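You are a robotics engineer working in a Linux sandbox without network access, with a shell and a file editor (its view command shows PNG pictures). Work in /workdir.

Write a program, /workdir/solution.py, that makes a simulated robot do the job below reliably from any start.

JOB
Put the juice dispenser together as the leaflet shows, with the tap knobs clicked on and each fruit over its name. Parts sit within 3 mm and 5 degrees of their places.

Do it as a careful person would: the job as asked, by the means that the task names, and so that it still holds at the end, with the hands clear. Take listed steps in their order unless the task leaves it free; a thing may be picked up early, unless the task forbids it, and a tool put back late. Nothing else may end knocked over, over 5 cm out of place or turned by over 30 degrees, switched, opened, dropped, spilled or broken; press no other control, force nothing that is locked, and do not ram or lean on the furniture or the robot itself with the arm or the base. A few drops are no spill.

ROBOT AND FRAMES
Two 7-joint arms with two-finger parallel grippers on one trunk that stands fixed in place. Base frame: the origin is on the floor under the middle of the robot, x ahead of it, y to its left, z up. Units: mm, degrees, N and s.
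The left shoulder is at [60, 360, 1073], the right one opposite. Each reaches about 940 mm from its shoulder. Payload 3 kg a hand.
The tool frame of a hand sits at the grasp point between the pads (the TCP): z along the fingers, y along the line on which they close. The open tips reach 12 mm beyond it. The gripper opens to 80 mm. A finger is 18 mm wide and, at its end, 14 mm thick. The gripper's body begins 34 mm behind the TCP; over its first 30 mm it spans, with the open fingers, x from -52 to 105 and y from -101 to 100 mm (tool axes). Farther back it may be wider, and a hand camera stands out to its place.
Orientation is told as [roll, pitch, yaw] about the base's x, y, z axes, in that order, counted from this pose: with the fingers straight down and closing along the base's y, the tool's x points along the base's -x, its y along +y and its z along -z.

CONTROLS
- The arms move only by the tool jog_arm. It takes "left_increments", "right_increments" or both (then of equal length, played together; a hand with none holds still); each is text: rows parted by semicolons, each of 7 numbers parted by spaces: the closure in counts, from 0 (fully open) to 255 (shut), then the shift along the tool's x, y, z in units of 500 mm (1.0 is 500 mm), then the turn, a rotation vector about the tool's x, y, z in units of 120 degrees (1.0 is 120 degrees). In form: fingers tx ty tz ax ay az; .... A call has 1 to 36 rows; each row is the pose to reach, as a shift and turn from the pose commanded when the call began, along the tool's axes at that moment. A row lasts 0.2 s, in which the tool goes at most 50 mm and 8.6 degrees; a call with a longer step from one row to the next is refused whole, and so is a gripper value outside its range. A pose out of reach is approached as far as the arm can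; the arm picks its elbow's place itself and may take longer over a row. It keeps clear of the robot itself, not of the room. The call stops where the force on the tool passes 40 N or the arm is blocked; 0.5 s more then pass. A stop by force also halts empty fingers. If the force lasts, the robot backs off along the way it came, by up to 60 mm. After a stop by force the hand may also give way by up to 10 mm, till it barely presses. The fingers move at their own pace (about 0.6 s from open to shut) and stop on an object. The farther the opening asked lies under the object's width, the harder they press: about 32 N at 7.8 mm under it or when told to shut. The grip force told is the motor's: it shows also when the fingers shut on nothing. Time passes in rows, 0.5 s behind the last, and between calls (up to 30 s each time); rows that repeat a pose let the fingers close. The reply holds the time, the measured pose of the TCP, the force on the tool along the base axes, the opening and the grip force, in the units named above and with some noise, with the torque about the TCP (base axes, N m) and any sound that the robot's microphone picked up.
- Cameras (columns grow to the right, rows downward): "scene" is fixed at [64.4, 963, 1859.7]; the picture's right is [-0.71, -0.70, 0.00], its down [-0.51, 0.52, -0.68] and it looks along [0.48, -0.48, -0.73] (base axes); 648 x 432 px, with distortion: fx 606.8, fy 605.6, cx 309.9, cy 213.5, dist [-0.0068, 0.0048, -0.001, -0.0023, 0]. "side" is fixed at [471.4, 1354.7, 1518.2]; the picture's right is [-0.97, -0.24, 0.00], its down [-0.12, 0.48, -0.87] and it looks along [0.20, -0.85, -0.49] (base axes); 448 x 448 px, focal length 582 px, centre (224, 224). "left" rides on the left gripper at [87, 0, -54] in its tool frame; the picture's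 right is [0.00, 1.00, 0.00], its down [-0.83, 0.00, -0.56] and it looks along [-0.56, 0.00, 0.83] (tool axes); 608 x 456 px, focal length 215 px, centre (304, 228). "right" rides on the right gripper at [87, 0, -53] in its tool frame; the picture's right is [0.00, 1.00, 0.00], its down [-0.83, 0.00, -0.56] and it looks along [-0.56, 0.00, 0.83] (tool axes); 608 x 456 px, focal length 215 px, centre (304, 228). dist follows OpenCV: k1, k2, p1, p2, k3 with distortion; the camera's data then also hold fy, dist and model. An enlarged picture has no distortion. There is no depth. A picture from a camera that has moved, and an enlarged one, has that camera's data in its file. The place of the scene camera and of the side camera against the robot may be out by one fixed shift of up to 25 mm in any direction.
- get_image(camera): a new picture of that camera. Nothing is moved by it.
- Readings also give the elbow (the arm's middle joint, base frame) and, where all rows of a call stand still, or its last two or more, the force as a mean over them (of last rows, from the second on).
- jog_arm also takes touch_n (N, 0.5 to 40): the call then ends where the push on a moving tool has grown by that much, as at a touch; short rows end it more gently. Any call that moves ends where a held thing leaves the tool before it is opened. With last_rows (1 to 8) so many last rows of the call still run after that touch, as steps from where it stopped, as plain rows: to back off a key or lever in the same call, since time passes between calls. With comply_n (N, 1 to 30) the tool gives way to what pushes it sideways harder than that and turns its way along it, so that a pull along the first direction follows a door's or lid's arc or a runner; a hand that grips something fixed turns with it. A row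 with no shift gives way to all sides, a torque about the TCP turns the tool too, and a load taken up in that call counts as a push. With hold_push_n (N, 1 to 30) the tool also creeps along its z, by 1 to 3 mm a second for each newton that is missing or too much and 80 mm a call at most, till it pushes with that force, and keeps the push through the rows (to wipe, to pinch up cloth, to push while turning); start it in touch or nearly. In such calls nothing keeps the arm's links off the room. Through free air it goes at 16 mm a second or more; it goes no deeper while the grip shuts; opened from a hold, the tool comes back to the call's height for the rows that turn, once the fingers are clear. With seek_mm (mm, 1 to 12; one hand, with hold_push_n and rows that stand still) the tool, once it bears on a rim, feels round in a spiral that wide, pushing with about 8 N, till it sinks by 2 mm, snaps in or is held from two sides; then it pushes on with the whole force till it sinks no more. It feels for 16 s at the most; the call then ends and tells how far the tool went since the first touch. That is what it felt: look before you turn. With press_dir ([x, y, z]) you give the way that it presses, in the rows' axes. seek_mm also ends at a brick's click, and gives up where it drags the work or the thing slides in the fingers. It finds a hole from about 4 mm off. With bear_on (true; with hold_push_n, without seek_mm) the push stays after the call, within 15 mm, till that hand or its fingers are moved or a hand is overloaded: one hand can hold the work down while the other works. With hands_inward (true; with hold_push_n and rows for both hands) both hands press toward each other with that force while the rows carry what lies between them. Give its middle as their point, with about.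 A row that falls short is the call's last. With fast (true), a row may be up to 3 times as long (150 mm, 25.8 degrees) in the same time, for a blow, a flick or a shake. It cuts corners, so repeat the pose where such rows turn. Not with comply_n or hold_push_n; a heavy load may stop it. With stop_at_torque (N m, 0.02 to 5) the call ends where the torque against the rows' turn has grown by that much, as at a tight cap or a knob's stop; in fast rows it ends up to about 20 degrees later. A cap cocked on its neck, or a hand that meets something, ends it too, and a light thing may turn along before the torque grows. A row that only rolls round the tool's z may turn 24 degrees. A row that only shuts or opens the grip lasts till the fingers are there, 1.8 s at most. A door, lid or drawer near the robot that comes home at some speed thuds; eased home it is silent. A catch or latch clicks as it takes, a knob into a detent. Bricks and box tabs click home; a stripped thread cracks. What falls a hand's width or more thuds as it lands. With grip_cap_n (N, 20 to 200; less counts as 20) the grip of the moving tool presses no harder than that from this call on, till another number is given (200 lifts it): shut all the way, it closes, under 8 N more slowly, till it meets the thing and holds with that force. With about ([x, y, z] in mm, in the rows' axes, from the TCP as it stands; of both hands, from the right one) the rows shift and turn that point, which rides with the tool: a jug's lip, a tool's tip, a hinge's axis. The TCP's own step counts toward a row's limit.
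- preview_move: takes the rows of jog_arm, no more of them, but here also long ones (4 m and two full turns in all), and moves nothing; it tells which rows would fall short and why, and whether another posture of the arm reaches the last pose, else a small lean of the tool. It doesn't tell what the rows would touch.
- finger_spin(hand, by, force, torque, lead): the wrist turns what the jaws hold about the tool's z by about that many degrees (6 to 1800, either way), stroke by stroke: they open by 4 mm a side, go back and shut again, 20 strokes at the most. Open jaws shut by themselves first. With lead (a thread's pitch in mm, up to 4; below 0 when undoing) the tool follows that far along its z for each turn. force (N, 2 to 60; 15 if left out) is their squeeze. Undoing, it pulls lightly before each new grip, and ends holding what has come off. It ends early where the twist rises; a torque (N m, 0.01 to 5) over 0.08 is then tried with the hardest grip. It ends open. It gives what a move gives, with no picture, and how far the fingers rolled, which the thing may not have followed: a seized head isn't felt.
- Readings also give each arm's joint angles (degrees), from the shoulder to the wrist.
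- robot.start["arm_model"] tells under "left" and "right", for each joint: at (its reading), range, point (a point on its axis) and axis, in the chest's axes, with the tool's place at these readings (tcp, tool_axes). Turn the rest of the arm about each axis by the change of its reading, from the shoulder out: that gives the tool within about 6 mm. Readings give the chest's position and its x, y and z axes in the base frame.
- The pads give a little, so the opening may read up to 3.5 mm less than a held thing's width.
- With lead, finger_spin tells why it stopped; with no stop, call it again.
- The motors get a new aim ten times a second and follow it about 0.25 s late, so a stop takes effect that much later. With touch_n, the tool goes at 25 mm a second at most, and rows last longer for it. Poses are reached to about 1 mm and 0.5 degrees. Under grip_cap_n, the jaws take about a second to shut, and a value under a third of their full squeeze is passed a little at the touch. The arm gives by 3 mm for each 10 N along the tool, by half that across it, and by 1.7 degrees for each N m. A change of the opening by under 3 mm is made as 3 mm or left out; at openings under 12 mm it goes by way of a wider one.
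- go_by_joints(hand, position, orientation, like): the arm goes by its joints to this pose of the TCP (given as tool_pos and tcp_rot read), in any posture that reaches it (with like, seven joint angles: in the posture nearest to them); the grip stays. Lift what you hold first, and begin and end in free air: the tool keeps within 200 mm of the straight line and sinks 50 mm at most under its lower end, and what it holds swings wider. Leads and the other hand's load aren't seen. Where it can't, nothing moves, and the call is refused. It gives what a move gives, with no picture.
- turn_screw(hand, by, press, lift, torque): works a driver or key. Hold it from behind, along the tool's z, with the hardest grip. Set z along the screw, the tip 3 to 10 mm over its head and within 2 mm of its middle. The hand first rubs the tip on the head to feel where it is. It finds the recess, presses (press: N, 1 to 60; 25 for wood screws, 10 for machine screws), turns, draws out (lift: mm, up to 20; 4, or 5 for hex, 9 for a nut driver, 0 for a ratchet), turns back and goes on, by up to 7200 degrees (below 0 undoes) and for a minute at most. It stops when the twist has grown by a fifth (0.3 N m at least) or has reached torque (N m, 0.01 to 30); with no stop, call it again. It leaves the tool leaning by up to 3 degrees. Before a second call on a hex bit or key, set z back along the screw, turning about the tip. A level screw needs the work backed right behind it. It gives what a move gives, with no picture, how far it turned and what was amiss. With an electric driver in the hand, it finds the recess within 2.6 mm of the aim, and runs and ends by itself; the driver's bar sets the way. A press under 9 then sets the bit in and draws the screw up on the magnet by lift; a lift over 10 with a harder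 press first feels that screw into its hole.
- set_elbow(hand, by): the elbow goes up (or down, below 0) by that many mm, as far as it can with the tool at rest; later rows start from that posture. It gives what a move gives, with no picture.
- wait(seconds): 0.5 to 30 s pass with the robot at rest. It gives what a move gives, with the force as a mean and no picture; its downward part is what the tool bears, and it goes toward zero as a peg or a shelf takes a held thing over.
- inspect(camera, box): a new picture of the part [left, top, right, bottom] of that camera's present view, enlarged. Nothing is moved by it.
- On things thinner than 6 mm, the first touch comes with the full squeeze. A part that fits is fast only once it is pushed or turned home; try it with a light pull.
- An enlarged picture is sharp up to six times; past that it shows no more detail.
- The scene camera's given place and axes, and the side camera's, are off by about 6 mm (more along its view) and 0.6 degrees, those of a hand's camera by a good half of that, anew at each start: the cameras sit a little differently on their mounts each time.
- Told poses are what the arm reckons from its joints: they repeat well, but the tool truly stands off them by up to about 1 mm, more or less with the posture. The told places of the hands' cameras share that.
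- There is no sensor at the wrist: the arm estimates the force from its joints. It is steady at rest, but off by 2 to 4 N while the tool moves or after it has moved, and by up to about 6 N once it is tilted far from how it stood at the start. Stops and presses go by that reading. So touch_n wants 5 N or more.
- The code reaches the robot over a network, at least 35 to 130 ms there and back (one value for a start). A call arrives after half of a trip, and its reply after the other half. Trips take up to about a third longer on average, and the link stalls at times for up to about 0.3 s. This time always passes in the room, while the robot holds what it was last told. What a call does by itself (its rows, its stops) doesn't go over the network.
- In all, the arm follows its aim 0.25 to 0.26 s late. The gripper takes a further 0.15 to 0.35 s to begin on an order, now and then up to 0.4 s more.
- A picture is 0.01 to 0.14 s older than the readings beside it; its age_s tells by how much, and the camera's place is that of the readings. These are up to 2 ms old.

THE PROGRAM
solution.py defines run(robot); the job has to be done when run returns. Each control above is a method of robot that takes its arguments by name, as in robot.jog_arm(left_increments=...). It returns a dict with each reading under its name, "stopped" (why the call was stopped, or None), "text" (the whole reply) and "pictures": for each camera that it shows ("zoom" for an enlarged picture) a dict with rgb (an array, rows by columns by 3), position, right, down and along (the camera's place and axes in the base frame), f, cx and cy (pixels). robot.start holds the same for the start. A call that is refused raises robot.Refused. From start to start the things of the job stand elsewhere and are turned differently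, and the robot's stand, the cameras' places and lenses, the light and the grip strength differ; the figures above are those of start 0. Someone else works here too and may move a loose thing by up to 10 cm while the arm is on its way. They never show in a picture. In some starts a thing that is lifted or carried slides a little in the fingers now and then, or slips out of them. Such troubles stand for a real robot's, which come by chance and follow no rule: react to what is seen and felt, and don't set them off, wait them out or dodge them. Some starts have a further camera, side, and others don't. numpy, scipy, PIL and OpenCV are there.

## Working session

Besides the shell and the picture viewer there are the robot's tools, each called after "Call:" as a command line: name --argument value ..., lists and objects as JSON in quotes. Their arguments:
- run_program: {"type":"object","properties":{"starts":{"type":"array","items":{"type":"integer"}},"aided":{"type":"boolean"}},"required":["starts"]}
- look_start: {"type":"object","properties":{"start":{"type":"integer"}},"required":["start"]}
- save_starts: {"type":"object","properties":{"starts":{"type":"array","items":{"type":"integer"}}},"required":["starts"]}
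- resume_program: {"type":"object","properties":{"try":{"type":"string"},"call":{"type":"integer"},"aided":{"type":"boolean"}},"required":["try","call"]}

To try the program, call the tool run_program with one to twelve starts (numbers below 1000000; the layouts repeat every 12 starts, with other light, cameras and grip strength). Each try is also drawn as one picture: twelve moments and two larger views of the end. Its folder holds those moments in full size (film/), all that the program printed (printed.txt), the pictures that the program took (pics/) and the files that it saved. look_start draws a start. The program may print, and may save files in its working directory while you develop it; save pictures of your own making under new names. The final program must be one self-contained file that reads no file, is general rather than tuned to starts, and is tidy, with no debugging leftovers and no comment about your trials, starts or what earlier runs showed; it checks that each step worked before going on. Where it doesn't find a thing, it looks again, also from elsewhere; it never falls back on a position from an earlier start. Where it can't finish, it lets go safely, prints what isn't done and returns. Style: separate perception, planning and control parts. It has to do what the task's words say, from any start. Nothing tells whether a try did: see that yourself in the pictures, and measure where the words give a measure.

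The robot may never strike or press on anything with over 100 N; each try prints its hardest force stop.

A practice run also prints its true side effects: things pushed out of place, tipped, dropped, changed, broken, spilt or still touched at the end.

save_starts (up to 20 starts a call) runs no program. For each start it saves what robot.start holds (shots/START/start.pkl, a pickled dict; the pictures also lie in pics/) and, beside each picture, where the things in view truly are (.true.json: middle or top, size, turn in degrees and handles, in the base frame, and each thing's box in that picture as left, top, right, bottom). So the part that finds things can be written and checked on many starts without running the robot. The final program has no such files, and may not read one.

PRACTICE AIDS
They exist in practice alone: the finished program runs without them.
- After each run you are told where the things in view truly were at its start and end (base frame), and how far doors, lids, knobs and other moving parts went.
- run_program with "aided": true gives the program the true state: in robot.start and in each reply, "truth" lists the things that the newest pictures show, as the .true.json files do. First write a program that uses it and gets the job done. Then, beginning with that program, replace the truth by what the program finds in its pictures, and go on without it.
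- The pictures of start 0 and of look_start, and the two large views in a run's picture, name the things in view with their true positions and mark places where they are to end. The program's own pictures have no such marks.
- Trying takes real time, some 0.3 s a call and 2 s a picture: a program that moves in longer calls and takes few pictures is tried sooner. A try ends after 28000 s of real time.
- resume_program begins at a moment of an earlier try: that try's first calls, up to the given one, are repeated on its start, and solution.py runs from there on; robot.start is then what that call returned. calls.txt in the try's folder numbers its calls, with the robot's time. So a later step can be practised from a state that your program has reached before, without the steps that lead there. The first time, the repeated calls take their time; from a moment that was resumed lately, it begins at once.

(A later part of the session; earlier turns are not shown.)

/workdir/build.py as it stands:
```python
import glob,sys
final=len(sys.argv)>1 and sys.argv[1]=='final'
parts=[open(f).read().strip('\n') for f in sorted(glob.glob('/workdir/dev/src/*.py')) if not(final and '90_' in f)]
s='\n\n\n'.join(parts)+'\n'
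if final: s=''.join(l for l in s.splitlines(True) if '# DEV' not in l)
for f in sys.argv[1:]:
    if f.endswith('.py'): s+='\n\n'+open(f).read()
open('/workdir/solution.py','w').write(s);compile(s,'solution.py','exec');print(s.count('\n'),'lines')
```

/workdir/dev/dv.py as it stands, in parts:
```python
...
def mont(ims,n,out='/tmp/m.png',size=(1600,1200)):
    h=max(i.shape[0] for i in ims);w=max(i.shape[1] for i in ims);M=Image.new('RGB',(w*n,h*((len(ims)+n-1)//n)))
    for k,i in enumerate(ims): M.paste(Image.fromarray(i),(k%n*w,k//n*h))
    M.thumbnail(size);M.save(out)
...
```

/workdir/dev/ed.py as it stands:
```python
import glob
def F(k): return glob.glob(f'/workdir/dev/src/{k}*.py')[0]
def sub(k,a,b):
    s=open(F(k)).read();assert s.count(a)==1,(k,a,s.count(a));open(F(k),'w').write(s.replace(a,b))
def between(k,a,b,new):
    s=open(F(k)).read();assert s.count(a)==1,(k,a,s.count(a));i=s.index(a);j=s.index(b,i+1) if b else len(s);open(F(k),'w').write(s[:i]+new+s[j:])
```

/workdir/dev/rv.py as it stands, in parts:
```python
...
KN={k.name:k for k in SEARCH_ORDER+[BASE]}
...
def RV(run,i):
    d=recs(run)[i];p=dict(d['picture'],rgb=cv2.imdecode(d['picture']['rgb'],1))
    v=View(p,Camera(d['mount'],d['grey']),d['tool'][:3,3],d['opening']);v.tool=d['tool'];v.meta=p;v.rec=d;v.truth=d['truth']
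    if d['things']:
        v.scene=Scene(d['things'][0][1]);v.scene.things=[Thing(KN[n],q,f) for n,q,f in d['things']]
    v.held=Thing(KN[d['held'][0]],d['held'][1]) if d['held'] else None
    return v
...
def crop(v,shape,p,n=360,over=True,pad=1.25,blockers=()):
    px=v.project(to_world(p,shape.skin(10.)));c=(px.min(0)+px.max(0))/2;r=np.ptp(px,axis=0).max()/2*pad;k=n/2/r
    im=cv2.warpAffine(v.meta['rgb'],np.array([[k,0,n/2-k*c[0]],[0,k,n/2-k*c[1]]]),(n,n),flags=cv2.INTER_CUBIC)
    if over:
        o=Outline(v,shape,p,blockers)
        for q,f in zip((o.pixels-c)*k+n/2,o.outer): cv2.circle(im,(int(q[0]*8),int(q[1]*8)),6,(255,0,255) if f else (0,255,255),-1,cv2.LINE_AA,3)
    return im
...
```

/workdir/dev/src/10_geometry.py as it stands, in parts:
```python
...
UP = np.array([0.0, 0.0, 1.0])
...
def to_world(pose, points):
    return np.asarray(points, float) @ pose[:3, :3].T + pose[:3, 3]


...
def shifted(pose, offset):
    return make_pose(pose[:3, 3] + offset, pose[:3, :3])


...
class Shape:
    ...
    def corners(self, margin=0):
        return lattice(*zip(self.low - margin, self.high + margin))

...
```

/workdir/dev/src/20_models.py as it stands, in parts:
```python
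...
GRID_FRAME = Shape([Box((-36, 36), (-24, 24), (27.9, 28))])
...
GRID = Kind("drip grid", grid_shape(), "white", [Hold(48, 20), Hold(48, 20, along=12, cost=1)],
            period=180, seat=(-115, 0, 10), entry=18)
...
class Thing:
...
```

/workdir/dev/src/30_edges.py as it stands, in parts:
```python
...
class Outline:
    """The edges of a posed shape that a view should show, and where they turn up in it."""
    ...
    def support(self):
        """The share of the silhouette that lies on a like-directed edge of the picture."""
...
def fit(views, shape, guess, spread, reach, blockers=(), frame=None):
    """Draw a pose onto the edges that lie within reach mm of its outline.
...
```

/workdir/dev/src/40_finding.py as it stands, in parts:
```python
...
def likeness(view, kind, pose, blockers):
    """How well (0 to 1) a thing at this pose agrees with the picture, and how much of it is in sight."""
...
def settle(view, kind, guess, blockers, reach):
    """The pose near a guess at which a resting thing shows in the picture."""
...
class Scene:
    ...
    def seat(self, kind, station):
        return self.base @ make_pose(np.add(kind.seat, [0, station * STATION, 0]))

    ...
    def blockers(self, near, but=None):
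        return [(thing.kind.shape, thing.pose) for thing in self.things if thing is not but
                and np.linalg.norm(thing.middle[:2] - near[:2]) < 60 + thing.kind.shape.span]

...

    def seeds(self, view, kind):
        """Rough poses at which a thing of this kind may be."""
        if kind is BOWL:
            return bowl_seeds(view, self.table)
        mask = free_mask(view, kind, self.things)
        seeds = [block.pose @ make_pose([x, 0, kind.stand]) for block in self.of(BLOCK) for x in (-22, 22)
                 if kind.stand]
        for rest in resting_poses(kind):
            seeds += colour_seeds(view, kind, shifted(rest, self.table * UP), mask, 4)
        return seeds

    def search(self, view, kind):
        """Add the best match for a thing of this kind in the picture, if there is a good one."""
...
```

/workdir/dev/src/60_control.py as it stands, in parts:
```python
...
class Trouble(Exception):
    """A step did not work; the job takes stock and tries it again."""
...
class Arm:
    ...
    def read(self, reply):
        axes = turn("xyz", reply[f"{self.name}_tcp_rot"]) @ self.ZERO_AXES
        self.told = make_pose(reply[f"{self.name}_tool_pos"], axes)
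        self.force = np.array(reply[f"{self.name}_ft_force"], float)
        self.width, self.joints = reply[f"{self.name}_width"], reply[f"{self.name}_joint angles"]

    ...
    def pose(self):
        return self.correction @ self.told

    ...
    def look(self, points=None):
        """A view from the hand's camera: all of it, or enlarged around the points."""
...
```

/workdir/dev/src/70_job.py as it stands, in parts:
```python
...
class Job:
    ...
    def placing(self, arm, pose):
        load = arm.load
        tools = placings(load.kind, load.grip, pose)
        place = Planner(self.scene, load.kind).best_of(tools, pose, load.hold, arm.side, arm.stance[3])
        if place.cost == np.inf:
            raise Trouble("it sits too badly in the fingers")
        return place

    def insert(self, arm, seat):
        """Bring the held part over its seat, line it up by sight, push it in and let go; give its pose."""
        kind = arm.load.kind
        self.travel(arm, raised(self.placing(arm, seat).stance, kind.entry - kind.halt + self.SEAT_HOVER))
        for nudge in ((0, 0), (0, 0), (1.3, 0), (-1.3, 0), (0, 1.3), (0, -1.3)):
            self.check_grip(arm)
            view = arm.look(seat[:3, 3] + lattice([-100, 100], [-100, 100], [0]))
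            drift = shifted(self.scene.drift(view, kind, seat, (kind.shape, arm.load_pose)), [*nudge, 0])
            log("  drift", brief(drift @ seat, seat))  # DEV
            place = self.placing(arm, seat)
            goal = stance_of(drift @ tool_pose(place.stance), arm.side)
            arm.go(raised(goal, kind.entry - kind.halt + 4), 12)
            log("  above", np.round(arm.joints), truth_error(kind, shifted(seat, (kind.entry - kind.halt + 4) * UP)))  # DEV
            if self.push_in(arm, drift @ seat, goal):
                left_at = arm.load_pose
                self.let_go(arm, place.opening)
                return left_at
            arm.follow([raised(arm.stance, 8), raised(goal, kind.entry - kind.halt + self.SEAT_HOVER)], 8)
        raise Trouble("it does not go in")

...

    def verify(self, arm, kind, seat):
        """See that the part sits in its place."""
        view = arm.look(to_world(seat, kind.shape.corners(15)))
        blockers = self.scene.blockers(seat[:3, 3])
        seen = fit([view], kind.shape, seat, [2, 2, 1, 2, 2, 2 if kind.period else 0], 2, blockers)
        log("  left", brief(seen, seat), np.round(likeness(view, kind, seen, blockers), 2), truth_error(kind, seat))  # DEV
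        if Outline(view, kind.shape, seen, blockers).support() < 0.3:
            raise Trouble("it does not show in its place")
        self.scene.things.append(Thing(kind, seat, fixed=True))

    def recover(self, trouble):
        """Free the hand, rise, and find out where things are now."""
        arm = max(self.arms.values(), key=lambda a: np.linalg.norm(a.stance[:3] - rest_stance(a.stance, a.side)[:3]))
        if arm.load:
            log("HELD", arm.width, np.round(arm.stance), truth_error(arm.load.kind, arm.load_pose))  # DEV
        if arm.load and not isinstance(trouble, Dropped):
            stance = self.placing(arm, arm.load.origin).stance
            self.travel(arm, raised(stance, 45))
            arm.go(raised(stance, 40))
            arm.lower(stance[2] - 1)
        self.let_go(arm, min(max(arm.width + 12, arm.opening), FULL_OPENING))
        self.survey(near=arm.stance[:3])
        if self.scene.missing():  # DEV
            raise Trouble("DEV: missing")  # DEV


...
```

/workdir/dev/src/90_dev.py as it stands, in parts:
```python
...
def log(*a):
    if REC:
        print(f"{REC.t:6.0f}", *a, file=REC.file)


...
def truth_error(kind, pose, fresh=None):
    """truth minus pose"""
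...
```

```bash
cd /workdir && cat > /tmp/v.py <<'E'
exec(open('/workdir/dev/rv.py').read())
ims=[]
for run,i,st in(('019_start0',35,-1),('019_start2',29,1),('019_start11',34,-1)):
    v=RV(run,i);seat=v.scene.seat(GRID,st);b=v.scene.blockers(seat[:3,3])
    ims+=[crop(v,GRID.shape,seat,400,False),crop(v,GRID.shape,seat,400,True,blockers=b)]
    print(Outline(v,GRID.shape,seat,b).support(),Outline(v,GRID_FRAME,seat,b).support(),likeness(v,GRID,seat,b))
mont(ims[::2]+ims[1::2],3,size=(1200,800))
E
python3 /tmp/v.py
```

```text
0.620933521923621 0.625 (np.float64(0.22792202719030152), np.float64(0.8904282115869018))
0.6577086280056577 0.6541666666666667 (np.float64(0.3250580233596845), np.float64(0.8904282115869018))
0.8048048048048048 0.788135593220339 (np.float64(0.30630197324552333), np.float64(0.8844621513944223))
```

View /tmp/m.png

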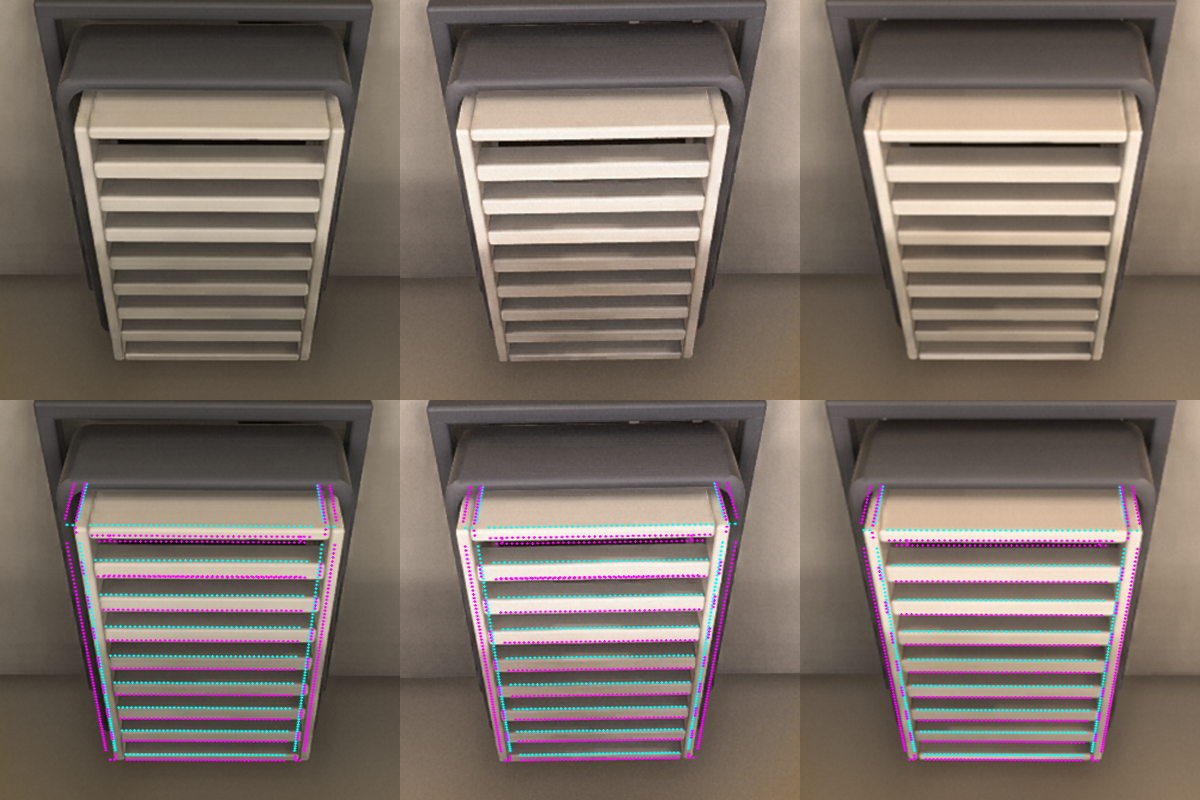

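```bash
cd /workdir && cat > dev/t7.py <<'E'
# seat check on recorded verify views
exec(open('/workdir/dev/rv.py').read())
import re,collections
out=collections.defaultdict(list)
for run in sys.argv[1:]:
    for l in open(f'/workdir/runs/{run}/log.txt'):
        if m:=re.search(r'===== (.*) (-?1)$',l.strip()): kind,st=KN[m[1]],int(m[2])
        elif m:=re.search(r'  # (\d+)',l): i=int(m[1])
        elif '  left d' in l:
            v=RV(run,i);seat=v.scene.seat(kind,st);b=v.scene.blockers(seat[:3,3])
            p=settle(v,kind,seat,b,3);s=Outline(v,kind.shape,p,b).support()
            alt=[]
            for dz in(-4,-8):
                q=settle(v,kind,shifted(seat,dz*UP),b,3);alt.append('%.0f/%.0f'%(100*Outline(v,kind.shape,q,b).support(),np.linalg.norm((q-seat)[:2,3])))
            out[kind.name].append('%.0f/%.1f(%s)'%(100*s,np.linalg.norm((p-seat)[:2,3]),' '.join(alt)))
for k,v in out.items(): print(k,*v)
E
python3 dev/t7.py 019_start0 019_start2 019_start7 019_start11
```

```text
drip pan 82/1.0(70/3 26/3) 88/0.9(73/4 46/5) 94/0.4(65/4 51/5) 92/0.5(76/3 44/4) 86/0.5(71/4 27/6) 72/0.7(56/4 26/4) 88/1.0(76/4 41/5) 92/0.6(72/4 47/5)
drip grid 95/0.2(59/4 35/1) 95/1.6(59/4 42/0) 95/1.2(65/4 43/1) 95/1.5(59/4 40/2) 93/0.2(61/5 52/2) 54/3.1(57/4 28/1) 91/1.8(41/3 52/4) 90/0.5(68/4 45/1)
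seal 86/0.7(58/1 53/1) 88/0.6(75/1 73/1) 91/0.6(74/1 72/1) 85/1.1(59/1 51/1) 93/0.7(76/1 61/1) 92/0.3(70/0 60/1) 86/1.2(69/1 64/1) 94/0.5(70/1 60/1)
bearing 95/0.8(99/3 60/3) 92/1.2(87/1 76/3) 93/0.9(56/3 46/0) 92/1.2(99/2 91/4) 92/1.2(99/2 82/4) 92/0.9(99/1 85/2) 96/1.2(99/1 82/4) 93/1.0(60/3 48/1)
bowl 66/0.1(50/2 34/4) 76/0.9(61/2 35/3) 73/0.3(56/2 36/4) 74/0.5(66/1 35/3) 77/0.8(62/2 37/1) 82/0.4(68/2 42/4) 79/1.4(64/3 43/3)
paddle 80/0.4(50/3 45/2) 81/1.2(74/1 52/2) 82/1.3(68/1 57/2) 79/1.2(71/1 50/2) 82/0.7(66/1 46/3) 82/1.0(81/1 70/0)
piston 41/2.5(25/4 25/5) 10/4.0(10/4 16/3) 78/0.9(91/2 26/4) 79/1.8(63/1 37/1) 76/1.2(88/2 66/4) 83/0.9(58/2 29/3)
knob 97/1.0(46/4 40/1) 97/0.8(55/4 43/1) 97/1.1(53/3 45/2) 96/1.8(52/4 37/3)
lid 78/1.7(26/1 19/2) 71/1.6(26/0 21/1) 94/1.8(44/1 41/1) 97/0.9(42/2 39/3)
mango 40/2.6(54/3 50/2) 92/0.7(54/1 54/1)
lime 92/2.5(58/2 50/2) 99/1.7(56/2 47/4)
```

```bash
cd /workdir && cat > /tmp/e.py <<'E'
exec(open('/workdir/dev/ed.py').read())
sub('40','''    def seeds(self, view, kind):''','''    def gap(self, view, kind, seat):
        """How far above its seat a part shows, or None if it does not show there."""
        blockers = self.blockers(seat[:3, 3])
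        give = 0.3 if kind.tight else 2
        poses = [fit([view], kind.shape, shifted(seat, gap * UP), [give, give, 1, 2, 2, 0], 2, blockers)
                 for gap in range(0, kind.entry + 4 if kind.tight else 1, 4)]
        poses.append(settle(view, kind, seat, blockers, 1 + give))
        gaps = np.array([pose[2, 3] - seat[2, 3] for pose in poses]) * kind.tight
        supports = np.array([Outline(view, kind.shape, pose, blockers).support() for pose in poses])
        log("  seat", np.round(gaps, 1), np.round(supports, 2))  # DEV
        merits = supports - 0.1 * (gaps > 3)
        return gaps[merits.argmax()] if merits.max() > 0.48 else None

    def seeds(self, view, kind):''')
between('70','    def verify(','    def recover(','''    def verify(self, arm, kind, seat):
        """See that the part sits in its place."""
        view = arm.look(to_world(seat, kind.shape.corners(15)))
        gap = self.scene.gap(view, kind, self.last_drift @ seat)
        log("  left d", gap, truth_error(kind, seat))  # DEV
        if gap is None:
            raise Trouble("it does not show in its place")
        self.scene.things.append(Thing(kind, seat, fixed=True))

''')
sub('70','''            place = self.placing(arm, seat)
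            goal''','''            self.last_drift = drift
            place = self.placing(arm, seat)
            goal''')
E
python3 /tmp/e.py && python3 build.py; rm -rf runs/00* runs/011* runs/012* runs/013*
```

```text
1767 lines
```

Call:
run_program --starts '[12,13,14,15,16,17,18,19,20,21,22,23]' --aided true

```text
start 12: the program ran to its end; ended at 1182 s after 733 calls; force stops 0; side effects: none; picture: runs/022_start12/film.png
truly, at the start (base frame, mm): drip pan middle [611.0, 303.0, 751.0], turned -87.0 degrees; drip grid middle [597.0, 378.0, 754.0], turned -91.0 degrees; bowl seal middle [592.0, 452.0, 746.0], turned -98.0 degrees; paddle bearing middle [696.0, 595.0, 748.0], turned -63.0 degrees; dispenser bowl middle [826.0, 340.0, 802.0], turned -90.0 degrees; stirring paddle middle [705.0, 504.0, 790.0], turned -95.0 degrees; bowl lid middle [843.0, 516.0, 756.0], turned -74.0 degrees; tap piston middle [713.0, 405.0, 769.0], turned -90.0 degrees; mango topper middle [757.0, -205.0, 787.0], turned -90.0 degrees; drip pan middle [625.0, -101.0, 751.0], turned -108.0 degrees; drip grid middle [635.0, -200.0, 754.0], turned -76.0 degrees; bowl seal middle [645.0, -277.0, 746.0], turned -91.0 degrees; paddle bearing middle [640.0, -384.0, 748.0], turned -67.0 degrees; dispenser bowl middle [826.0, -140.0, 802.0], turned -90.0 degrees; stirring paddle middle [728.0, -308.0, 790.0], turned -94.0 degrees; bowl lid middle [852.0, -312.0, 756.0], turned -90.0 degrees
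truly, at the end (base frame, mm): drip pan middle [663.0, 171.0, 757.0], turned -90.0 degrees; drip grid middle [664.0, 172.0, 764.0], turned -90.0 degrees; bowl seal middle [775.0, 172.0, 876.0], turned -98.0 degrees; paddle bearing middle [775.0, 172.0, 928.0], turned -48.0 degrees; dispenser bowl middle [751.0, 172.0, 932.0], turned -90.0 degrees; stirring paddle middle [774.0, 172.0, 939.0], turned -90.0 degrees; bowl lid middle [775.0, 171.0, 1004.0], turned -105.0 degrees; tap piston middle [679.0, 173.0, 909.0], turned -91.0 degrees; mango topper middle [775.0, 172.0, 1032.0], turned -75.0 degrees; drip pan middle [661.0, 27.0, 757.0], turned -90.0 degrees; drip grid middle [661.0, 28.0, 764.0], turned -90.0 degrees; bowl seal middle [775.0, 28.0, 876.0], turned -90.0 degrees; dispenser bowl middle [752.0, 28.0, 932.0], turned -90.0 degrees; stirring paddle middle [776.0, 28.0, 939.0], turned -90.0 degrees; bowl lid middle [777.0, 27.0, 1004.0], turned -60.0 degrees; tap piston middle [682.0, 27.0, 908.0], turned -105.0 degrees
drip pan: it is no longer where it was
lime: it does not go in
lime: things have been moved
Stopped: DEV: missing.
Not done: lime

start 13: the program ran to its end; ended at 1063 s after 648 calls; force stops 0; side effects: none; picture: runs/022_start13/film.png
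truly, at the start (base frame, mm): drip pan middle [635.0, 198.0, 751.0], turned -77.0 degrees; drip grid middle [619.0, 294.0, 754.0], turned -95.0 degrees; bowl seal middle [595.0, 380.0, 746.0], turned -91.0 degrees; paddle bearing middle [666.0, 347.0, 748.0], turned -111.0 degrees; dispenser bowl middle [826.0, 240.0, 802.0], turned -90.0 degrees; stirring paddle middle [729.0, 399.0, 790.0], turned -85.0 degrees; bowl lid middle [855.0, 407.0, 756.0], turned -89.0 degrees; tap piston middle [713.0, 305.0, 769.0], turned -90.0 degrees; mango topper middle [757.0, -305.0, 787.0], turned -90.0 degrees; drip pan middle [626.0, -194.0, 751.0], turned -113.0 degrees; drip grid middle [634.0, -292.0, 754.0], turned -78.0 degrees; bowl seal middle [652.0, -393.0, 746.0], turned -106.0 degrees; paddle bearing middle [594.0, -412.0, 748.0], turned -89.0 degrees; dispenser bowl middle [826.0, -240.0, 802.0], turned -90.0 degrees; stirring paddle middle [783.0, -391.0, 790.0], turned -70.0 degrees; bowl lid middle [927.0, -396.0, 756.0], turned -86.0 degrees
truly, at the end (base frame, mm): drip pan middle [661.0, 71.0, 757.0], turned -90.0 degrees; drip grid middle [661.0, 72.0, 764.0], turned -90.0 degrees; bowl seal middle [775.0, 72.0, 876.0], turned -91.0 degrees; paddle bearing middle [775.0, 72.0, 928.0], turned -48.0 degrees; dispenser bowl middle [751.0, 73.0, 932.0], turned -89.0 degrees; stirring paddle middle [776.0, 72.0, 939.0], turned -90.0 degrees; bowl lid middle [776.0, 72.0, 1004.0], turned -104.0 degrees; tap piston middle [680.0, 72.0, 908.0], turned -89.0 degrees; mango topper middle [776.0, 72.0, 1032.0], turned -59.0 degrees; drip pan middle [662.0, -71.0, 757.0], turned -90.0 degrees; drip grid middle [662.0, -70.0, 764.0], turned -90.0 degrees;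 bowl seal middle [775.0, -72.0, 876.0], turned -106.0 degrees; dispenser bowl middle [750.0, -72.0, 932.0], turned -90.0 degrees; stirring paddle middle [776.0, -72.0, 939.0], turned 0.0 degrees; bowl lid middle [773.0, -72.0, 1004.0], turned -130.0 degrees; tap piston middle [679.0, -72.0, 908.0], turned -95.0 degrees
drip grid: it is no longer where it was
lid: it slipped out of the fingers

start 14: the program ran to its end; ended at 1002 s after 615 calls; force stops 0; side effects: none; picture: runs/022_start14/film.png
truly, at the start (base frame, mm): drip pan middle [626.0, 209.0, 751.0], turned -59.0 degrees; drip grid middle [606.0, 297.0, 754.0], turned -89.0 degrees; bowl seal middle [592.0, 389.0, 746.0], turned -78.0 degrees; paddle bearing middle [658.0, 463.0, 748.0], turned -78.0 degrees; dispenser bowl middle [826.0, 240.0, 802.0], turned -90.0 degrees; stirring paddle middle [702.0, 396.0, 790.0], turned -93.0 degrees; bowl lid middle [848.0, 424.0, 756.0], turned -101.0 degrees; tap piston middle [713.0, 305.0, 769.0], turned -90.0 degrees; mango topper middle [757.0, -305.0, 787.0], turned -90.0 degrees; drip pan middle [630.0, -202.0, 751.0], turned -92.0 degrees; drip grid middle [629.0, -284.0, 754.0], turned -74.0 degrees; bowl seal middle [638.0, -380.0, 746.0], turned -99.0 degrees; paddle bearing middle [571.0, -360.0, 748.0], turned -121.0 degrees; dispenser bowl middle [826.0, -240.0, 802.0], turned -90.0 degrees; stirring paddle middle [733.0, -419.0, 790.0], turned -99.0 degrees; bowl lid middle [891.0, -397.0, 756.0], turned -103.0 degrees
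truly, at the end (base frame, mm): drip pan middle [661.0, 71.0, 757.0], turned -90.0 degrees; drip grid middle [662.0, 71.0, 764.0], turned -90.0 degrees; bowl seal middle [775.0, 72.0, 876.0], turned -113.0 degrees; paddle bearing middle [775.0, 72.0, 928.0], turned -77.0 degrees; dispenser bowl middle [752.0, 71.0, 932.0], turned -90.0 degrees; stirring paddle middle [775.0, 71.0, 939.0], turned -90.0 degrees; bowl lid middle [776.0, 71.0, 1004.0], turned -116.0 degrees; tap piston middle [681.0, 71.0, 908.0], turned -85.0 degrees; mango topper middle [776.0, 71.0, 1032.0], turned -72.0 degrees; drip pan middle [662.0, -72.0, 757.0], turned -90.0 degrees; drip grid middle [662.0, -71.0, 764.0], turned -90.0 degrees; bowl seal middle [775.0, -72.0, 876.0], turned -100.0 degrees; paddle bearing middle [775.0, -72.0, 928.0], turned -134.0 degrees; dispenser bowl middle [752.0, -72.0, 932.0], turned -90.0 degrees; stirring paddle middle [776.0, -73.0, 939.0], turned -90.0 degrees; bowl lid middle [776.0, -72.0, 1004.0], turned -87.0 degrees

start 15: the program ran to its end; ended at 1223 s after 734 calls; force stops 0; side effects: none; picture: runs/022_start15/film.png
truly, at the start (base frame, mm): drip pan middle [603.0, 318.0, 751.0], turned -83.0 degrees; drip grid middle [628.0, 399.0, 754.0], turned -88.0 degrees; bowl seal middle [600.0, 489.0, 746.0], turned -95.0 degrees; paddle bearing middle [612.0, 595.0, 748.0], turned -61.0 degrees; dispenser bowl middle [826.0, 340.0, 802.0], turned -90.0 degrees; stirring paddle middle [705.0, 519.0, 790.0], turned -84.0 degrees; bowl lid middle [842.0, 521.0, 756.0], turned -93.0 degrees; tap piston middle [713.0, 405.0, 769.0], turned -90.0 degrees; mango topper middle [757.0, -205.0, 787.0], turned -90.0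 degrees; drip pan middle [623.0, -100.0, 751.0], turned -80.0 degrees; drip grid middle [613.0, -207.0, 754.0], turned -83.0 degrees; bowl seal middle [600.0, -290.0, 746.0], turned -81.0 degrees; paddle bearing middle [637.0, -372.0, 748.0], turned -126.0 degrees; dispenser bowl middle [826.0, -140.0, 802.0], turned -90.0 degrees; stirring paddle middle [704.0, -290.0, 790.0], turned -93.0 degrees; bowl lid middle [861.0, -317.0, 756.0], turned -105.0 degrees
truly, at the end (base frame, mm): drip pan middle [661.0, 171.0, 757.0], turned -90.0 degrees; drip grid middle [661.0, 172.0, 764.0], turned -90.0 degrees; bowl seal middle [775.0, 172.0, 876.0], turned -91.0 degrees; paddle bearing middle [775.0, 171.0, 928.0], turned -74.0 degrees; dispenser bowl middle [752.0, 172.0, 932.0], turned -90.0 degrees; stirring paddle middle [776.0, 171.0, 939.0], turned -90.0 degrees; bowl lid middle [777.0, 173.0, 1004.0], turned -123.0 degrees; tap piston middle [681.0, 172.0, 908.0], turned -90.0 degrees; mango topper middle [694.0, -415.0, 758.0], turned 56.0 degrees; drip pan middle [662.0, 27.0, 757.0], turned -90.0 degrees; drip grid middle [662.0, 28.0, 764.0], turned -90.0 degrees; bowl seal middle [775.0, 28.0, 876.0], turned -8.0 degrees; dispenser bowl middle [751.0, 28.0, 932.0], turned -90.0 degrees; stirring paddle middle [775.0, 28.0, 939.0], turned -90.0 degrees; bowl lid middle [776.0, 30.0, 1004.0], turned -74.0 degrees; tap piston middle [680.0, 28.0, 909.0], turned -104.0 degrees
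mango: it does not go in
mango: things have been moved
mango: things have been moved
mango: things have been moved
mango: things have been moved
mango: things have been moved
Stopped: the mango would not go into its place.
Not done: mango, lime

start 16: the program ran to its end; ended at 1070 s after 678 calls; force stops 1, the hardest at 56 N; side effects: none; picture: runs/022_start16/film.png
truly, at the start (base frame, mm): drip pan middle [610.0, 217.0, 751.0], turned -109.0 degrees; drip grid middle [637.0, 303.0, 754.0], turned -96.0 degrees; bowl seal middle [615.0, 380.0, 746.0], turned -89.0 degrees; paddle bearing middle [744.0, 506.0, 748.0], turned -95.0 degrees; dispenser bowl middle [826.0, 240.0, 802.0], turned -90.0 degrees; stirring paddle middle [705.0, 438.0, 790.0], turned -85.0 degrees; bowl lid middle [854.0, 397.0, 756.0], turned -92.0 degrees; tap piston middle [713.0, 305.0, 769.0], turned -90.0 degrees; mango topper middle [757.0, -305.0, 787.0], turned -90.0 degrees; drip pan middle [611.0, -213.0, 751.0], turned -82.0 degrees; drip grid middle [626.0, -310.0, 754.0], turned -92.0 degrees; bowl seal middle [611.0, -397.0, 746.0], turned -84.0 degrees; paddle bearing middle [598.0, -473.0, 748.0], turned -119.0 degrees; dispenser bowl middle [826.0, -240.0, 802.0], turned -90.0 degrees; stirring paddle middle [709.0, -398.0, 790.0], turned -86.0 degrees; bowl lid middle [850.0, -422.0, 756.0], turned -76.0 degrees
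truly, at the end (base frame, mm): drip pan middle [662.0, 71.0, 757.0], turned -90.0 degrees; drip grid middle [663.0, 72.0, 764.0], turned -90.0 degrees; bowl seal middle [775.0, 72.0, 876.0], turned -89.0 degrees; paddle bearing middle [775.0, 72.0, 928.0], turned -31.0 degrees; dispenser bowl middle [751.0, 72.0, 932.0], turned -90.0 degrees; stirring paddle middle [775.0, 72.0, 939.0], turned -90.0 degrees; bowl lid middle [775.0, 71.0, 1004.0], turned -107.0 degrees; tap piston middle [681.0, 73.0, 909.0], turned -86.0 degrees; mango topper middle [775.0, 71.0, 1032.0], turned -60.0 degrees; drip pan middle [662.0, -72.0, 757.0], turned -90.0 degrees; drip grid middle [662.0, -71.0, 764.0], turned -90.0 degrees; bowl seal middle [775.0, -72.0, 876.0], turned -48.0 degrees; paddle bearing middle [775.0, -72.0, 928.0], turned -92.0 degrees; dispenser bowl middle [752.0, -72.0, 932.0], turned -90.0 degrees; stirring paddle middle [776.0, -72.0, 939.0], turned -90.0 degrees; bowl lid middle [776.0, -73.0, 1004.0], turned -61.0 degrees
paddle: it is no longer where it was
paddle: it is no longer where it was
paddle: it is no longer where it was
paddle: it is no longer where it was
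paddle: it is no longer where it was

start 17: the program ran to its end; ended at 1004 s after 617 calls; force stops 0; side effects: none; picture: runs/022_start17/film.png
truly, at the start (base frame, mm): drip pan middle [633.0, 312.0, 751.0], turned -90.0 degrees; drip grid middle [611.0, 388.0, 754.0], turned -86.0 degrees; bowl seal middle [603.0, 481.0, 746.0], turned -67.0 degrees; paddle bearing middle [598.0, 568.0, 748.0], turned -98.0 degrees; dispenser bowl middle [826.0, 340.0, 802.0], turned -90.0 degrees; stirring paddle middle [711.0, 511.0, 790.0], turned -80.0 degrees; bowl lid middle [841.0, 517.0, 756.0], turned -91.0 degrees; tap piston middle [713.0, 405.0, 769.0], turned -90.0 degrees; mango topper middle [757.0, -205.0, 787.0], turned -90.0 degrees; drip pan middle [601.0, -96.0, 751.0], turned -83.0 degrees; drip grid middle [622.0, -187.0, 754.0], turned -111.0 degrees; bowl seal middle [589.0, -267.0, 746.0], turned -87.0 degrees; paddle bearing middle [610.0, -324.0, 748.0], turned -77.0 degrees; dispenser bowl middle [826.0, -140.0, 802.0], turned -90.0 degrees; stirring paddle middle [716.0, -315.0, 790.0], turned -68.0 degrees; bowl lid middle [894.0, -328.0, 756.0], turned -76.0 degrees
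truly, at the end (base frame, mm): drip pan middle [659.0, 171.0, 757.0], turned -90.0 degrees; drip grid middle [659.0, 170.0, 764.0], turned -90.0 degrees; bowl seal middle [775.0, 171.0, 876.0], turned -68.0 degrees; paddle bearing middle [776.0, 172.0, 928.0], turned -118.0 degrees; dispenser bowl middle [751.0, 171.0, 932.0], turned -91.0 degrees; stirring paddle middle [776.0, 171.0, 939.0], turned -90.0 degrees; bowl lid middle [775.0, 170.0, 1004.0], turned -121.0 degrees; tap piston middle [681.0, 173.0, 909.0], turned -105.0 degrees; mango topper middle [774.0, 170.0, 1032.0], turned -75.0 degrees; drip pan middle [659.0, 28.0, 757.0], turned -90.0 degrees; drip grid middle [659.0, 29.0, 764.0], turned -90.0 degrees; bowl seal middle [776.0, 27.0, 876.0], turned -13.0 degrees; paddle bearing middle [775.0, 28.0, 928.0], turned -2.0 degrees; dispenser bowl middle [751.0, 28.0, 932.0], turned -91.0 degrees; stirring paddle middle [776.0, 27.0, 939.0], turned 0.0 degrees; bowl lid middle [775.0, 28.0, 1004.0], turned -46.0 degrees

start 18: the program ran to its end; ended at 660 s after 395 calls; force stops 0; side effects: none; picture: runs/022_start18/film.png
truly, at the start (base frame, mm): drip pan middle [611.0, 320.0, 751.0], turned -89.0 degrees; drip grid middle [626.0, 403.0, 754.0], turned -73.0 degrees; bowl seal middle [593.0, 502.0, 746.0], turned -87.0 degrees; paddle bearing middle [687.0, 558.0, 748.0], turned -112.0 degrees; dispenser bowl middle [826.0, 340.0, 802.0], turned -90.0 degrees; stirring paddle middle [716.0, 492.0, 790.0], turned -91.0 degrees; bowl lid middle [881.0, 494.0, 756.0], turned -73.0 degrees; tap piston middle [713.0, 405.0, 769.0], turned -90.0 degrees; mango topper middle [757.0, -205.0, 787.0], turned -90.0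 degrees; drip pan middle [612.0, -102.0, 751.0], turned -109.0 degrees; drip grid middle [640.0, -188.0, 754.0], turned -94.0 degrees; bowl seal middle [607.0, -275.0, 746.0], turned -70.0 degrees; paddle bearing middle [655.0, -405.0, 748.0], turned -100.0 degrees; dispenser bowl middle [826.0, -140.0, 802.0], turned -90.0 degrees; stirring paddle middle [732.0, -318.0, 790.0], turned -80.0 degrees; bowl lid middle [911.0, -326.0, 756.0], turned -118.0 degrees
truly, at the end (base frame, mm): drip pan middle [660.0, 171.0, 757.0], turned -90.0 degrees; drip grid middle [659.0, 170.0, 764.0], turned -90.0 degrees; bowl seal middle [775.0, 171.0, 876.0], turned -104.0 degrees; paddle bearing middle [775.0, 172.0, 928.0], turned -118.0 degrees; dispenser bowl middle [751.0, 172.0, 932.0], turned -90.0 degrees; stirring paddle middle [716.0, 492.0, 790.0], turned -91.0 degrees; bowl lid middle [881.0, 494.0, 756.0], turned -73.0 degrees; tap piston middle [713.0, 405.0, 769.0], turned -90.0 degrees; mango topper middle [757.0, -204.0, 787.0], turned -107.0 degrees; drip pan middle [661.0, 28.0, 757.0], turned -90.0 degrees; drip grid middle [661.0, 29.0, 764.0], turned -90.0 degrees; bowl seal middle [775.0, 28.0, 876.0], turned 37.0 degrees; paddle bearing middle [775.0, 28.0, 928.0], turned -73.0 degrees; dispenser bowl middle [1004.0, -144.0, 788.0], turned 116.0 degrees; stirring paddle middle [732.0, -318.0, 790.0], turned -80.0 degrees; bowl lid middle [911.0, -326.0, 756.0], turned -118.0 degrees
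bearing: it slipped out of the fingers
bowl: it slipped out of the fingers
Stopped: DEV: missing.
Not done: bowl, paddle, paddle, piston, piston, knob, knob, lid, lid, mango, lime

start 19: the program ran to its end; ended at 1321 s after 850 calls; force stops 0; side effects: none; picture: runs/022_start19/film.png
truly, at the start (base frame, mm): drip pan middle [619.0, 396.0, 751.0], turned -88.0 degrees; drip grid middle [634.0, 470.0, 754.0], turned -89.0 degrees; bowl seal middle [617.0, 546.0, 746.0], turned -107.0 degrees; paddle bearing middle [741.0, 707.0, 748.0], turned -123.0 degrees; dispenser bowl middle [826.0, 440.0, 802.0], turned -90.0 degrees; stirring paddle middle [712.0, 614.0, 790.0], turned -104.0 degrees; bowl lid middle [901.0, 613.0, 756.0], turned -94.0 degrees; tap piston middle [713.0, 505.0, 769.0], turned -90.0 degrees; mango topper middle [757.0, -105.0, 787.0], turned -90.0 degrees; drip pan middle [633.0, -9.0, 751.0], turned -90.0 degrees; drip grid middle [625.0, -81.0, 754.0], turned -88.0 degrees; bowl seal middle [611.0, -184.0, 746.0], turned -88.0 degrees; paddle bearing middle [598.0, -253.0, 748.0], turned -58.0 degrees; dispenser bowl middle [826.0, -40.0, 802.0], turned -90.0 degrees; stirring paddle middle [709.0, -203.0, 790.0], turned -72.0 degrees; bowl lid middle [877.0, -210.0, 756.0], turned -58.0 degrees
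truly, at the end (base frame, mm): drip pan middle [663.0, 272.0, 757.0], turned -90.0 degrees; drip grid middle [663.0, 272.0, 764.0], turned -90.0 degrees; bowl seal middle [775.0, 272.0, 876.0], turned -106.0 degrees; paddle bearing middle [776.0, 272.0, 928.0], turned -138.0 degrees; dispenser bowl middle [751.0, 271.0, 932.0], turned -90.0 degrees; stirring paddle middle [775.0, 271.0, 939.0], turned -90.0 degrees; bowl lid middle [775.0, 271.0, 1004.0], turned -110.0 degrees; tap piston middle [680.0, 270.0, 908.0], turned -89.0 degrees; mango topper middle [775.0, 271.0, 1032.0], turned -60.0 degrees; drip pan middle [661.0, 127.0, 757.0], turned -90.0 degrees; drip grid middle [661.0, 128.0, 764.0], turned -90.0 degrees; bowl seal middle [775.0, 127.0, 876.0], turned -59.0 degrees; paddle bearing middle [775.0, 127.0, 928.0], turned -12.0 degrees; dispenser bowl middle [751.0, 127.0, 932.0], turned -90.0 degrees; stirring paddle middle [776.0, 128.0, 939.0], turned 0.0 degrees; bowl lid middle [775.0, 126.0, 1004.0], turned -43.0 degrees
lime: it does not go in
lime: it does not go in
lime: it does not go in

start 20: the program ran to its end; ended at 820 s after 501 calls; force stops 0; side effects: none; picture: runs/022_start20/film.png
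truly, at the start (base frame, mm): drip pan middle [616.0, 305.0, 751.0], turned -106.0 degrees; drip grid middle [631.0, 385.0, 754.0], turned -92.0 degrees; bowl seal middle [599.0, 498.0, 746.0], turned -99.0 degrees; paddle bearing middle [613.0, 597.0, 748.0], turned -65.0 degrees; dispenser bowl middle [826.0, 340.0, 802.0], turned -90.0 degrees; stirring paddle middle [707.0, 508.0, 790.0], turned -84.0 degrees; bowl lid middle [906.0, 523.0, 756.0], turned -102.0 degrees; tap piston middle [713.0, 405.0, 769.0], turned -90.0 degrees; mango topper middle [757.0, -205.0, 787.0], turned -90.0 degrees; drip pan middle [632.0, -112.0, 751.0], turned -111.0 degrees; drip grid middle [613.0, -205.0, 754.0], turned -103.0 degrees; bowl seal middle [610.0, -296.0, 746.0], turned -100.0 degrees; paddle bearing middle [714.0, -408.0, 748.0], turned -124.0 degrees; dispenser bowl middle [826.0, -140.0, 802.0], turned -90.0 degrees; stirring paddle middle [717.0, -320.0, 790.0], turned -78.0 degrees; bowl lid middle [894.0, -303.0, 756.0], turned -75.0 degrees
truly, at the end (base frame, mm): drip pan middle [661.0, 171.0, 757.0], turned -90.0 degrees; drip grid middle [661.0, 170.0, 764.0], turned -90.0 degrees; bowl seal middle [775.0, 172.0, 876.0], turned -132.0 degrees; paddle bearing middle [775.0, 171.0, 928.0], turned -73.0 degrees; dispenser bowl middle [751.0, 172.0, 932.0], turned -91.0 degrees; stirring paddle middle [776.0, 171.0, 939.0], turned -90.0 degrees; bowl lid middle [906.0, 523.0, 756.0], turned -102.0 degrees; tap piston middle [680.0, 173.0, 909.0], turned -92.0 degrees; mango topper middle [757.0, -205.0, 787.0], turned -90.0 degrees; drip pan middle [660.0, 28.0, 757.0], turned -90.0 degrees; drip grid middle [660.0, 29.0, 764.0], turned -90.0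 degrees; bowl seal middle [775.0, 28.0, 876.0], turned -73.0 degrees; paddle bearing middle [775.0, 27.0, 928.0], turned -123.0 degrees; dispenser bowl middle [751.0, 28.0, 932.0], turned -89.0 degrees; stirring paddle middle [776.0, 28.0, 939.0], turned -90.0 degrees; bowl lid middle [894.0, -303.0, 756.0], turned -75.0 degrees
knob: no hand can take it to its place
knob: no hand can take it to its place
knob: no hand can take it to its place
knob: no hand can take it to its place
Stopped: the right arm does not reach there.
Not done: knob, lid, lid, mango, lime

start 21: the program ran to its end; ended at 1333 s after 872 calls; force stops 1, the hardest at 40 N; side effects: none; picture: runs/022_start21/film.png
truly, at the start (base frame, mm): drip pan middle [634.0, 304.0, 751.0], turned -92.0 degrees; drip grid middle [599.0, 394.0, 754.0], turned -77.0 degrees; bowl seal middle [602.0, 496.0, 746.0], turned -84.0 degrees; paddle bearing middle [708.0, 591.0, 748.0], turned -105.0 degrees; dispenser bowl middle [826.0, 340.0, 802.0], turned -90.0 degrees; stirring paddle middle [700.0, 491.0, 790.0], turned -95.0 degrees; bowl lid middle [862.0, 544.0, 756.0], turned -97.0 degrees; tap piston middle [713.0, 405.0, 769.0], turned -90.0 degrees; mango topper middle [757.0, -205.0, 787.0], turned -90.0 degrees; drip pan middle [616.0, -127.0, 751.0], turned -84.0 degrees; drip grid middle [626.0, -212.0, 754.0], turned -83.0 degrees; bowl seal middle [606.0, -286.0, 746.0], turned -85.0 degrees; paddle bearing middle [734.0, -395.0, 748.0], turned -91.0 degrees; dispenser bowl middle [826.0, -140.0, 802.0], turned -90.0 degrees; stirring paddle middle [754.0, -295.0, 790.0], turned -83.0 degrees; bowl lid middle [888.0, -318.0, 756.0], turned -88.0 degrees
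truly, at the end (base frame, mm): drip pan middle [660.0, 171.0, 757.0], turned -90.0 degrees; drip grid middle [661.0, 171.0, 764.0], turned -90.0 degrees; bowl seal middle [775.0, 171.0, 876.0], turned -112.0 degrees; paddle bearing middle [775.0, 171.0, 928.0], turned -105.0 degrees; dispenser bowl middle [751.0, 172.0, 932.0], turned -89.0 degrees; stirring paddle middle [775.0, 172.0, 939.0], turned -90.0 degrees; bowl lid middle [775.0, 172.0, 1004.0], turned -128.0 degrees; tap piston middle [680.0, 171.0, 909.0], turned -94.0 degrees; mango topper middle [775.0, 172.0, 1032.0], turned -75.0 degrees; drip pan middle [663.0, 28.0, 757.0], turned -90.0 degrees; drip grid middle [663.0, 29.0, 764.0], turned -90.0 degrees; bowl seal middle [775.0, 28.0, 876.0], turned 19.0 degrees; paddle bearing middle [775.0, 27.0, 928.0], turned -103.0 degrees; dispenser bowl middle [751.0, 28.0, 932.0], turned -89.0 degrees; stirring paddle middle [776.0, 28.0, 939.0], turned -90.0 degrees; bowl lid middle [774.0, 29.0, 1004.0], turned -57.0 degrees
lime: it does not go in
lime: it does not go in
lime: it does not go in

start 22: the program ran to its end; ended at 873 s after 509 calls; force stops 0; side effects: none; picture: runs/022_start22/film.png
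truly, at the start (base frame, mm): drip pan middle [635.0, 192.0, 751.0], turned -93.0 degrees; drip grid middle [631.0, 269.0, 754.0], turned -88.0 degrees; bowl seal middle [611.0, 355.0, 746.0], turned -92.0 degrees; paddle bearing middle [574.0, 436.0, 748.0], turned -58.0 degrees; dispenser bowl middle [826.0, 240.0, 802.0], turned -90.0 degrees; stirring paddle middle [704.0, 432.0, 790.0], turned -85.0 degrees; bowl lid middle [873.0, 412.0, 756.0], turned -101.0 degrees; tap piston middle [713.0, 305.0, 769.0], turned -90.0 degrees; mango topper middle [757.0, -305.0, 787.0], turned -90.0 degrees; drip pan middle [633.0, -229.0, 751.0], turned -90.0 degrees; drip grid middle [637.0, -312.0, 754.0], turned -90.0 degrees; bowl seal middle [597.0, -392.0, 746.0], turned -84.0 degrees; paddle bearing middle [674.0, -366.0, 748.0], turned -121.0 degrees; dispenser bowl middle [826.0, -240.0, 802.0], turned -90.0 degrees; stirring paddle middle [714.0, -442.0, 790.0], turned -84.0 degrees; bowl lid middle [844.0, -431.0, 756.0], turned -94.0 degrees
truly, at the end (base frame, mm): drip pan middle [662.0, 71.0, 757.0], turned -90.0 degrees; drip grid middle [662.0, 70.0, 764.0], turned -90.0 degrees; bowl seal middle [775.0, 71.0, 876.0], turned -93.0 degrees; paddle bearing middle [775.0, 72.0, 928.0], turned -74.0 degrees; dispenser bowl middle [751.0, 72.0, 932.0], turned -90.0 degrees; stirring paddle middle [776.0, 72.0, 939.0], turned -90.0 degrees; bowl lid middle [873.0, 412.0, 756.0], turned -101.0 degrees; tap piston middle [680.0, 72.0, 908.0], turned -91.0 degrees; mango topper middle [757.0, -305.0, 787.0], turned -90.0 degrees; drip pan middle [660.0, -73.0, 757.0], turned -90.0 degrees; drip grid middle [660.0, -72.0, 764.0], turned -90.0 degrees;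 bowl seal middle [775.0, -73.0, 876.0], turned -86.0 degrees; paddle bearing middle [775.0, -72.0, 928.0], turned -134.0 degrees; dispenser bowl middle [751.0, -72.0, 932.0], turned -90.0 degrees; stirring paddle middle [775.0, -72.0, 939.0], turned -5.0 degrees; bowl lid middle [844.0, -431.0, 756.0], turned -94.0 degrees
drip pan: it is no longer where it was
knob: no hand can take it to its place
knob: no hand can take it to its place
knob: no hand can take it to its place
knob: no hand can take it to its place
knob: no hand can take it to its place
knob: no hand can take it to its place
Stopped: the knob would not go into its place.
Not done: knob, lid, lid, mango, lime

start 23: the program ran to its end; ended at 437 s after 221 calls; force stops 0; side effects: twin grid lime on the floor; picture: runs/022_start23/film.png
truly, at the start (base frame, mm): drip pan middle [599.0, 293.0, 751.0], turned -86.0 degrees; drip grid middle [599.0, 405.0, 754.0], turned -99.0 degrees; bowl seal middle [622.0, 486.0, 746.0], turned -72.0 degrees; paddle bearing middle [613.0, 544.0, 748.0], turned -99.0 degrees; dispenser bowl middle [826.0, 340.0, 802.0], turned -90.0 degrees; stirring paddle middle [721.0, 531.0, 790.0], turned -64.0 degrees; bowl lid middle [851.0, 531.0, 756.0], turned -92.0 degrees; tap piston middle [713.0, 405.0, 769.0], turned -90.0 degrees; mango topper middle [757.0, -205.0, 787.0], turned -90.0 degrees; drip pan middle [638.0, -90.0, 751.0], turned -91.0 degrees; drip grid middle [632.0, -187.0, 754.0], turned -105.0 degrees; bowl seal middle [593.0, -280.0, 746.0], turned -86.0 degrees; paddle bearing middle [688.0, -246.0, 748.0], turned -101.0 degrees; dispenser bowl middle [826.0, -140.0, 802.0], turned -90.0 degrees; stirring paddle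 middle [722.0, -325.0, 790.0], turned -106.0 degrees; bowl lid middle [855.0, -322.0, 756.0], turned -90.0 degrees
truly, at the end (base frame, mm): drip pan middle [662.0, 171.0, 757.0], turned -90.0 degrees; drip grid middle [661.0, 171.0, 764.0], turned 90.0 degrees; bowl seal middle [622.0, 486.0, 746.0], turned -72.0 degrees; paddle bearing middle [613.0, 544.0, 748.0], turned -99.0 degrees; dispenser bowl middle [826.0, 340.0, 802.0], turned -90.0 degrees; stirring paddle middle [721.0, 531.0, 790.0], turned -64.0 degrees; bowl lid middle [851.0, 531.0, 756.0], turned -92.0 degrees; tap piston middle [713.0, 405.0, 769.0], turned -90.0 degrees; mango topper middle [757.0, -205.0, 787.0], turned -90.0 degrees; drip pan middle [659.0, 28.0, 757.0], turned -90.0 degrees; drip grid middle [366.0, -195.0, 14.0], turned -82.0 degrees; bowl seal middle [593.0, -280.0, 746.0], turned -86.0 degrees; paddle bearing middle [688.0, -246.0, 748.0], turned -101.0 degrees; dispenser bowl middle [826.0, -140.0, 802.0], turned -90.0 degrees; stirring paddle middle [722.0, -325.0, 790.0], turned -106.0 degrees; bowl lid middle [855.0, -322.0, 756.0], turned -90.0 degrees
drip pan: it slipped out of the fingers
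drip grid: it slipped out of the fingers
drip grid: it is no longer where it was
drip grid: it slipped out of the fingers
Stopped: DEV: missing.
Not done: drip grid, seal, seal, bearing, bearing, bowl, bowl, paddle, paddle, piston, piston, knob, knob, lid, lid, mango, lime
```

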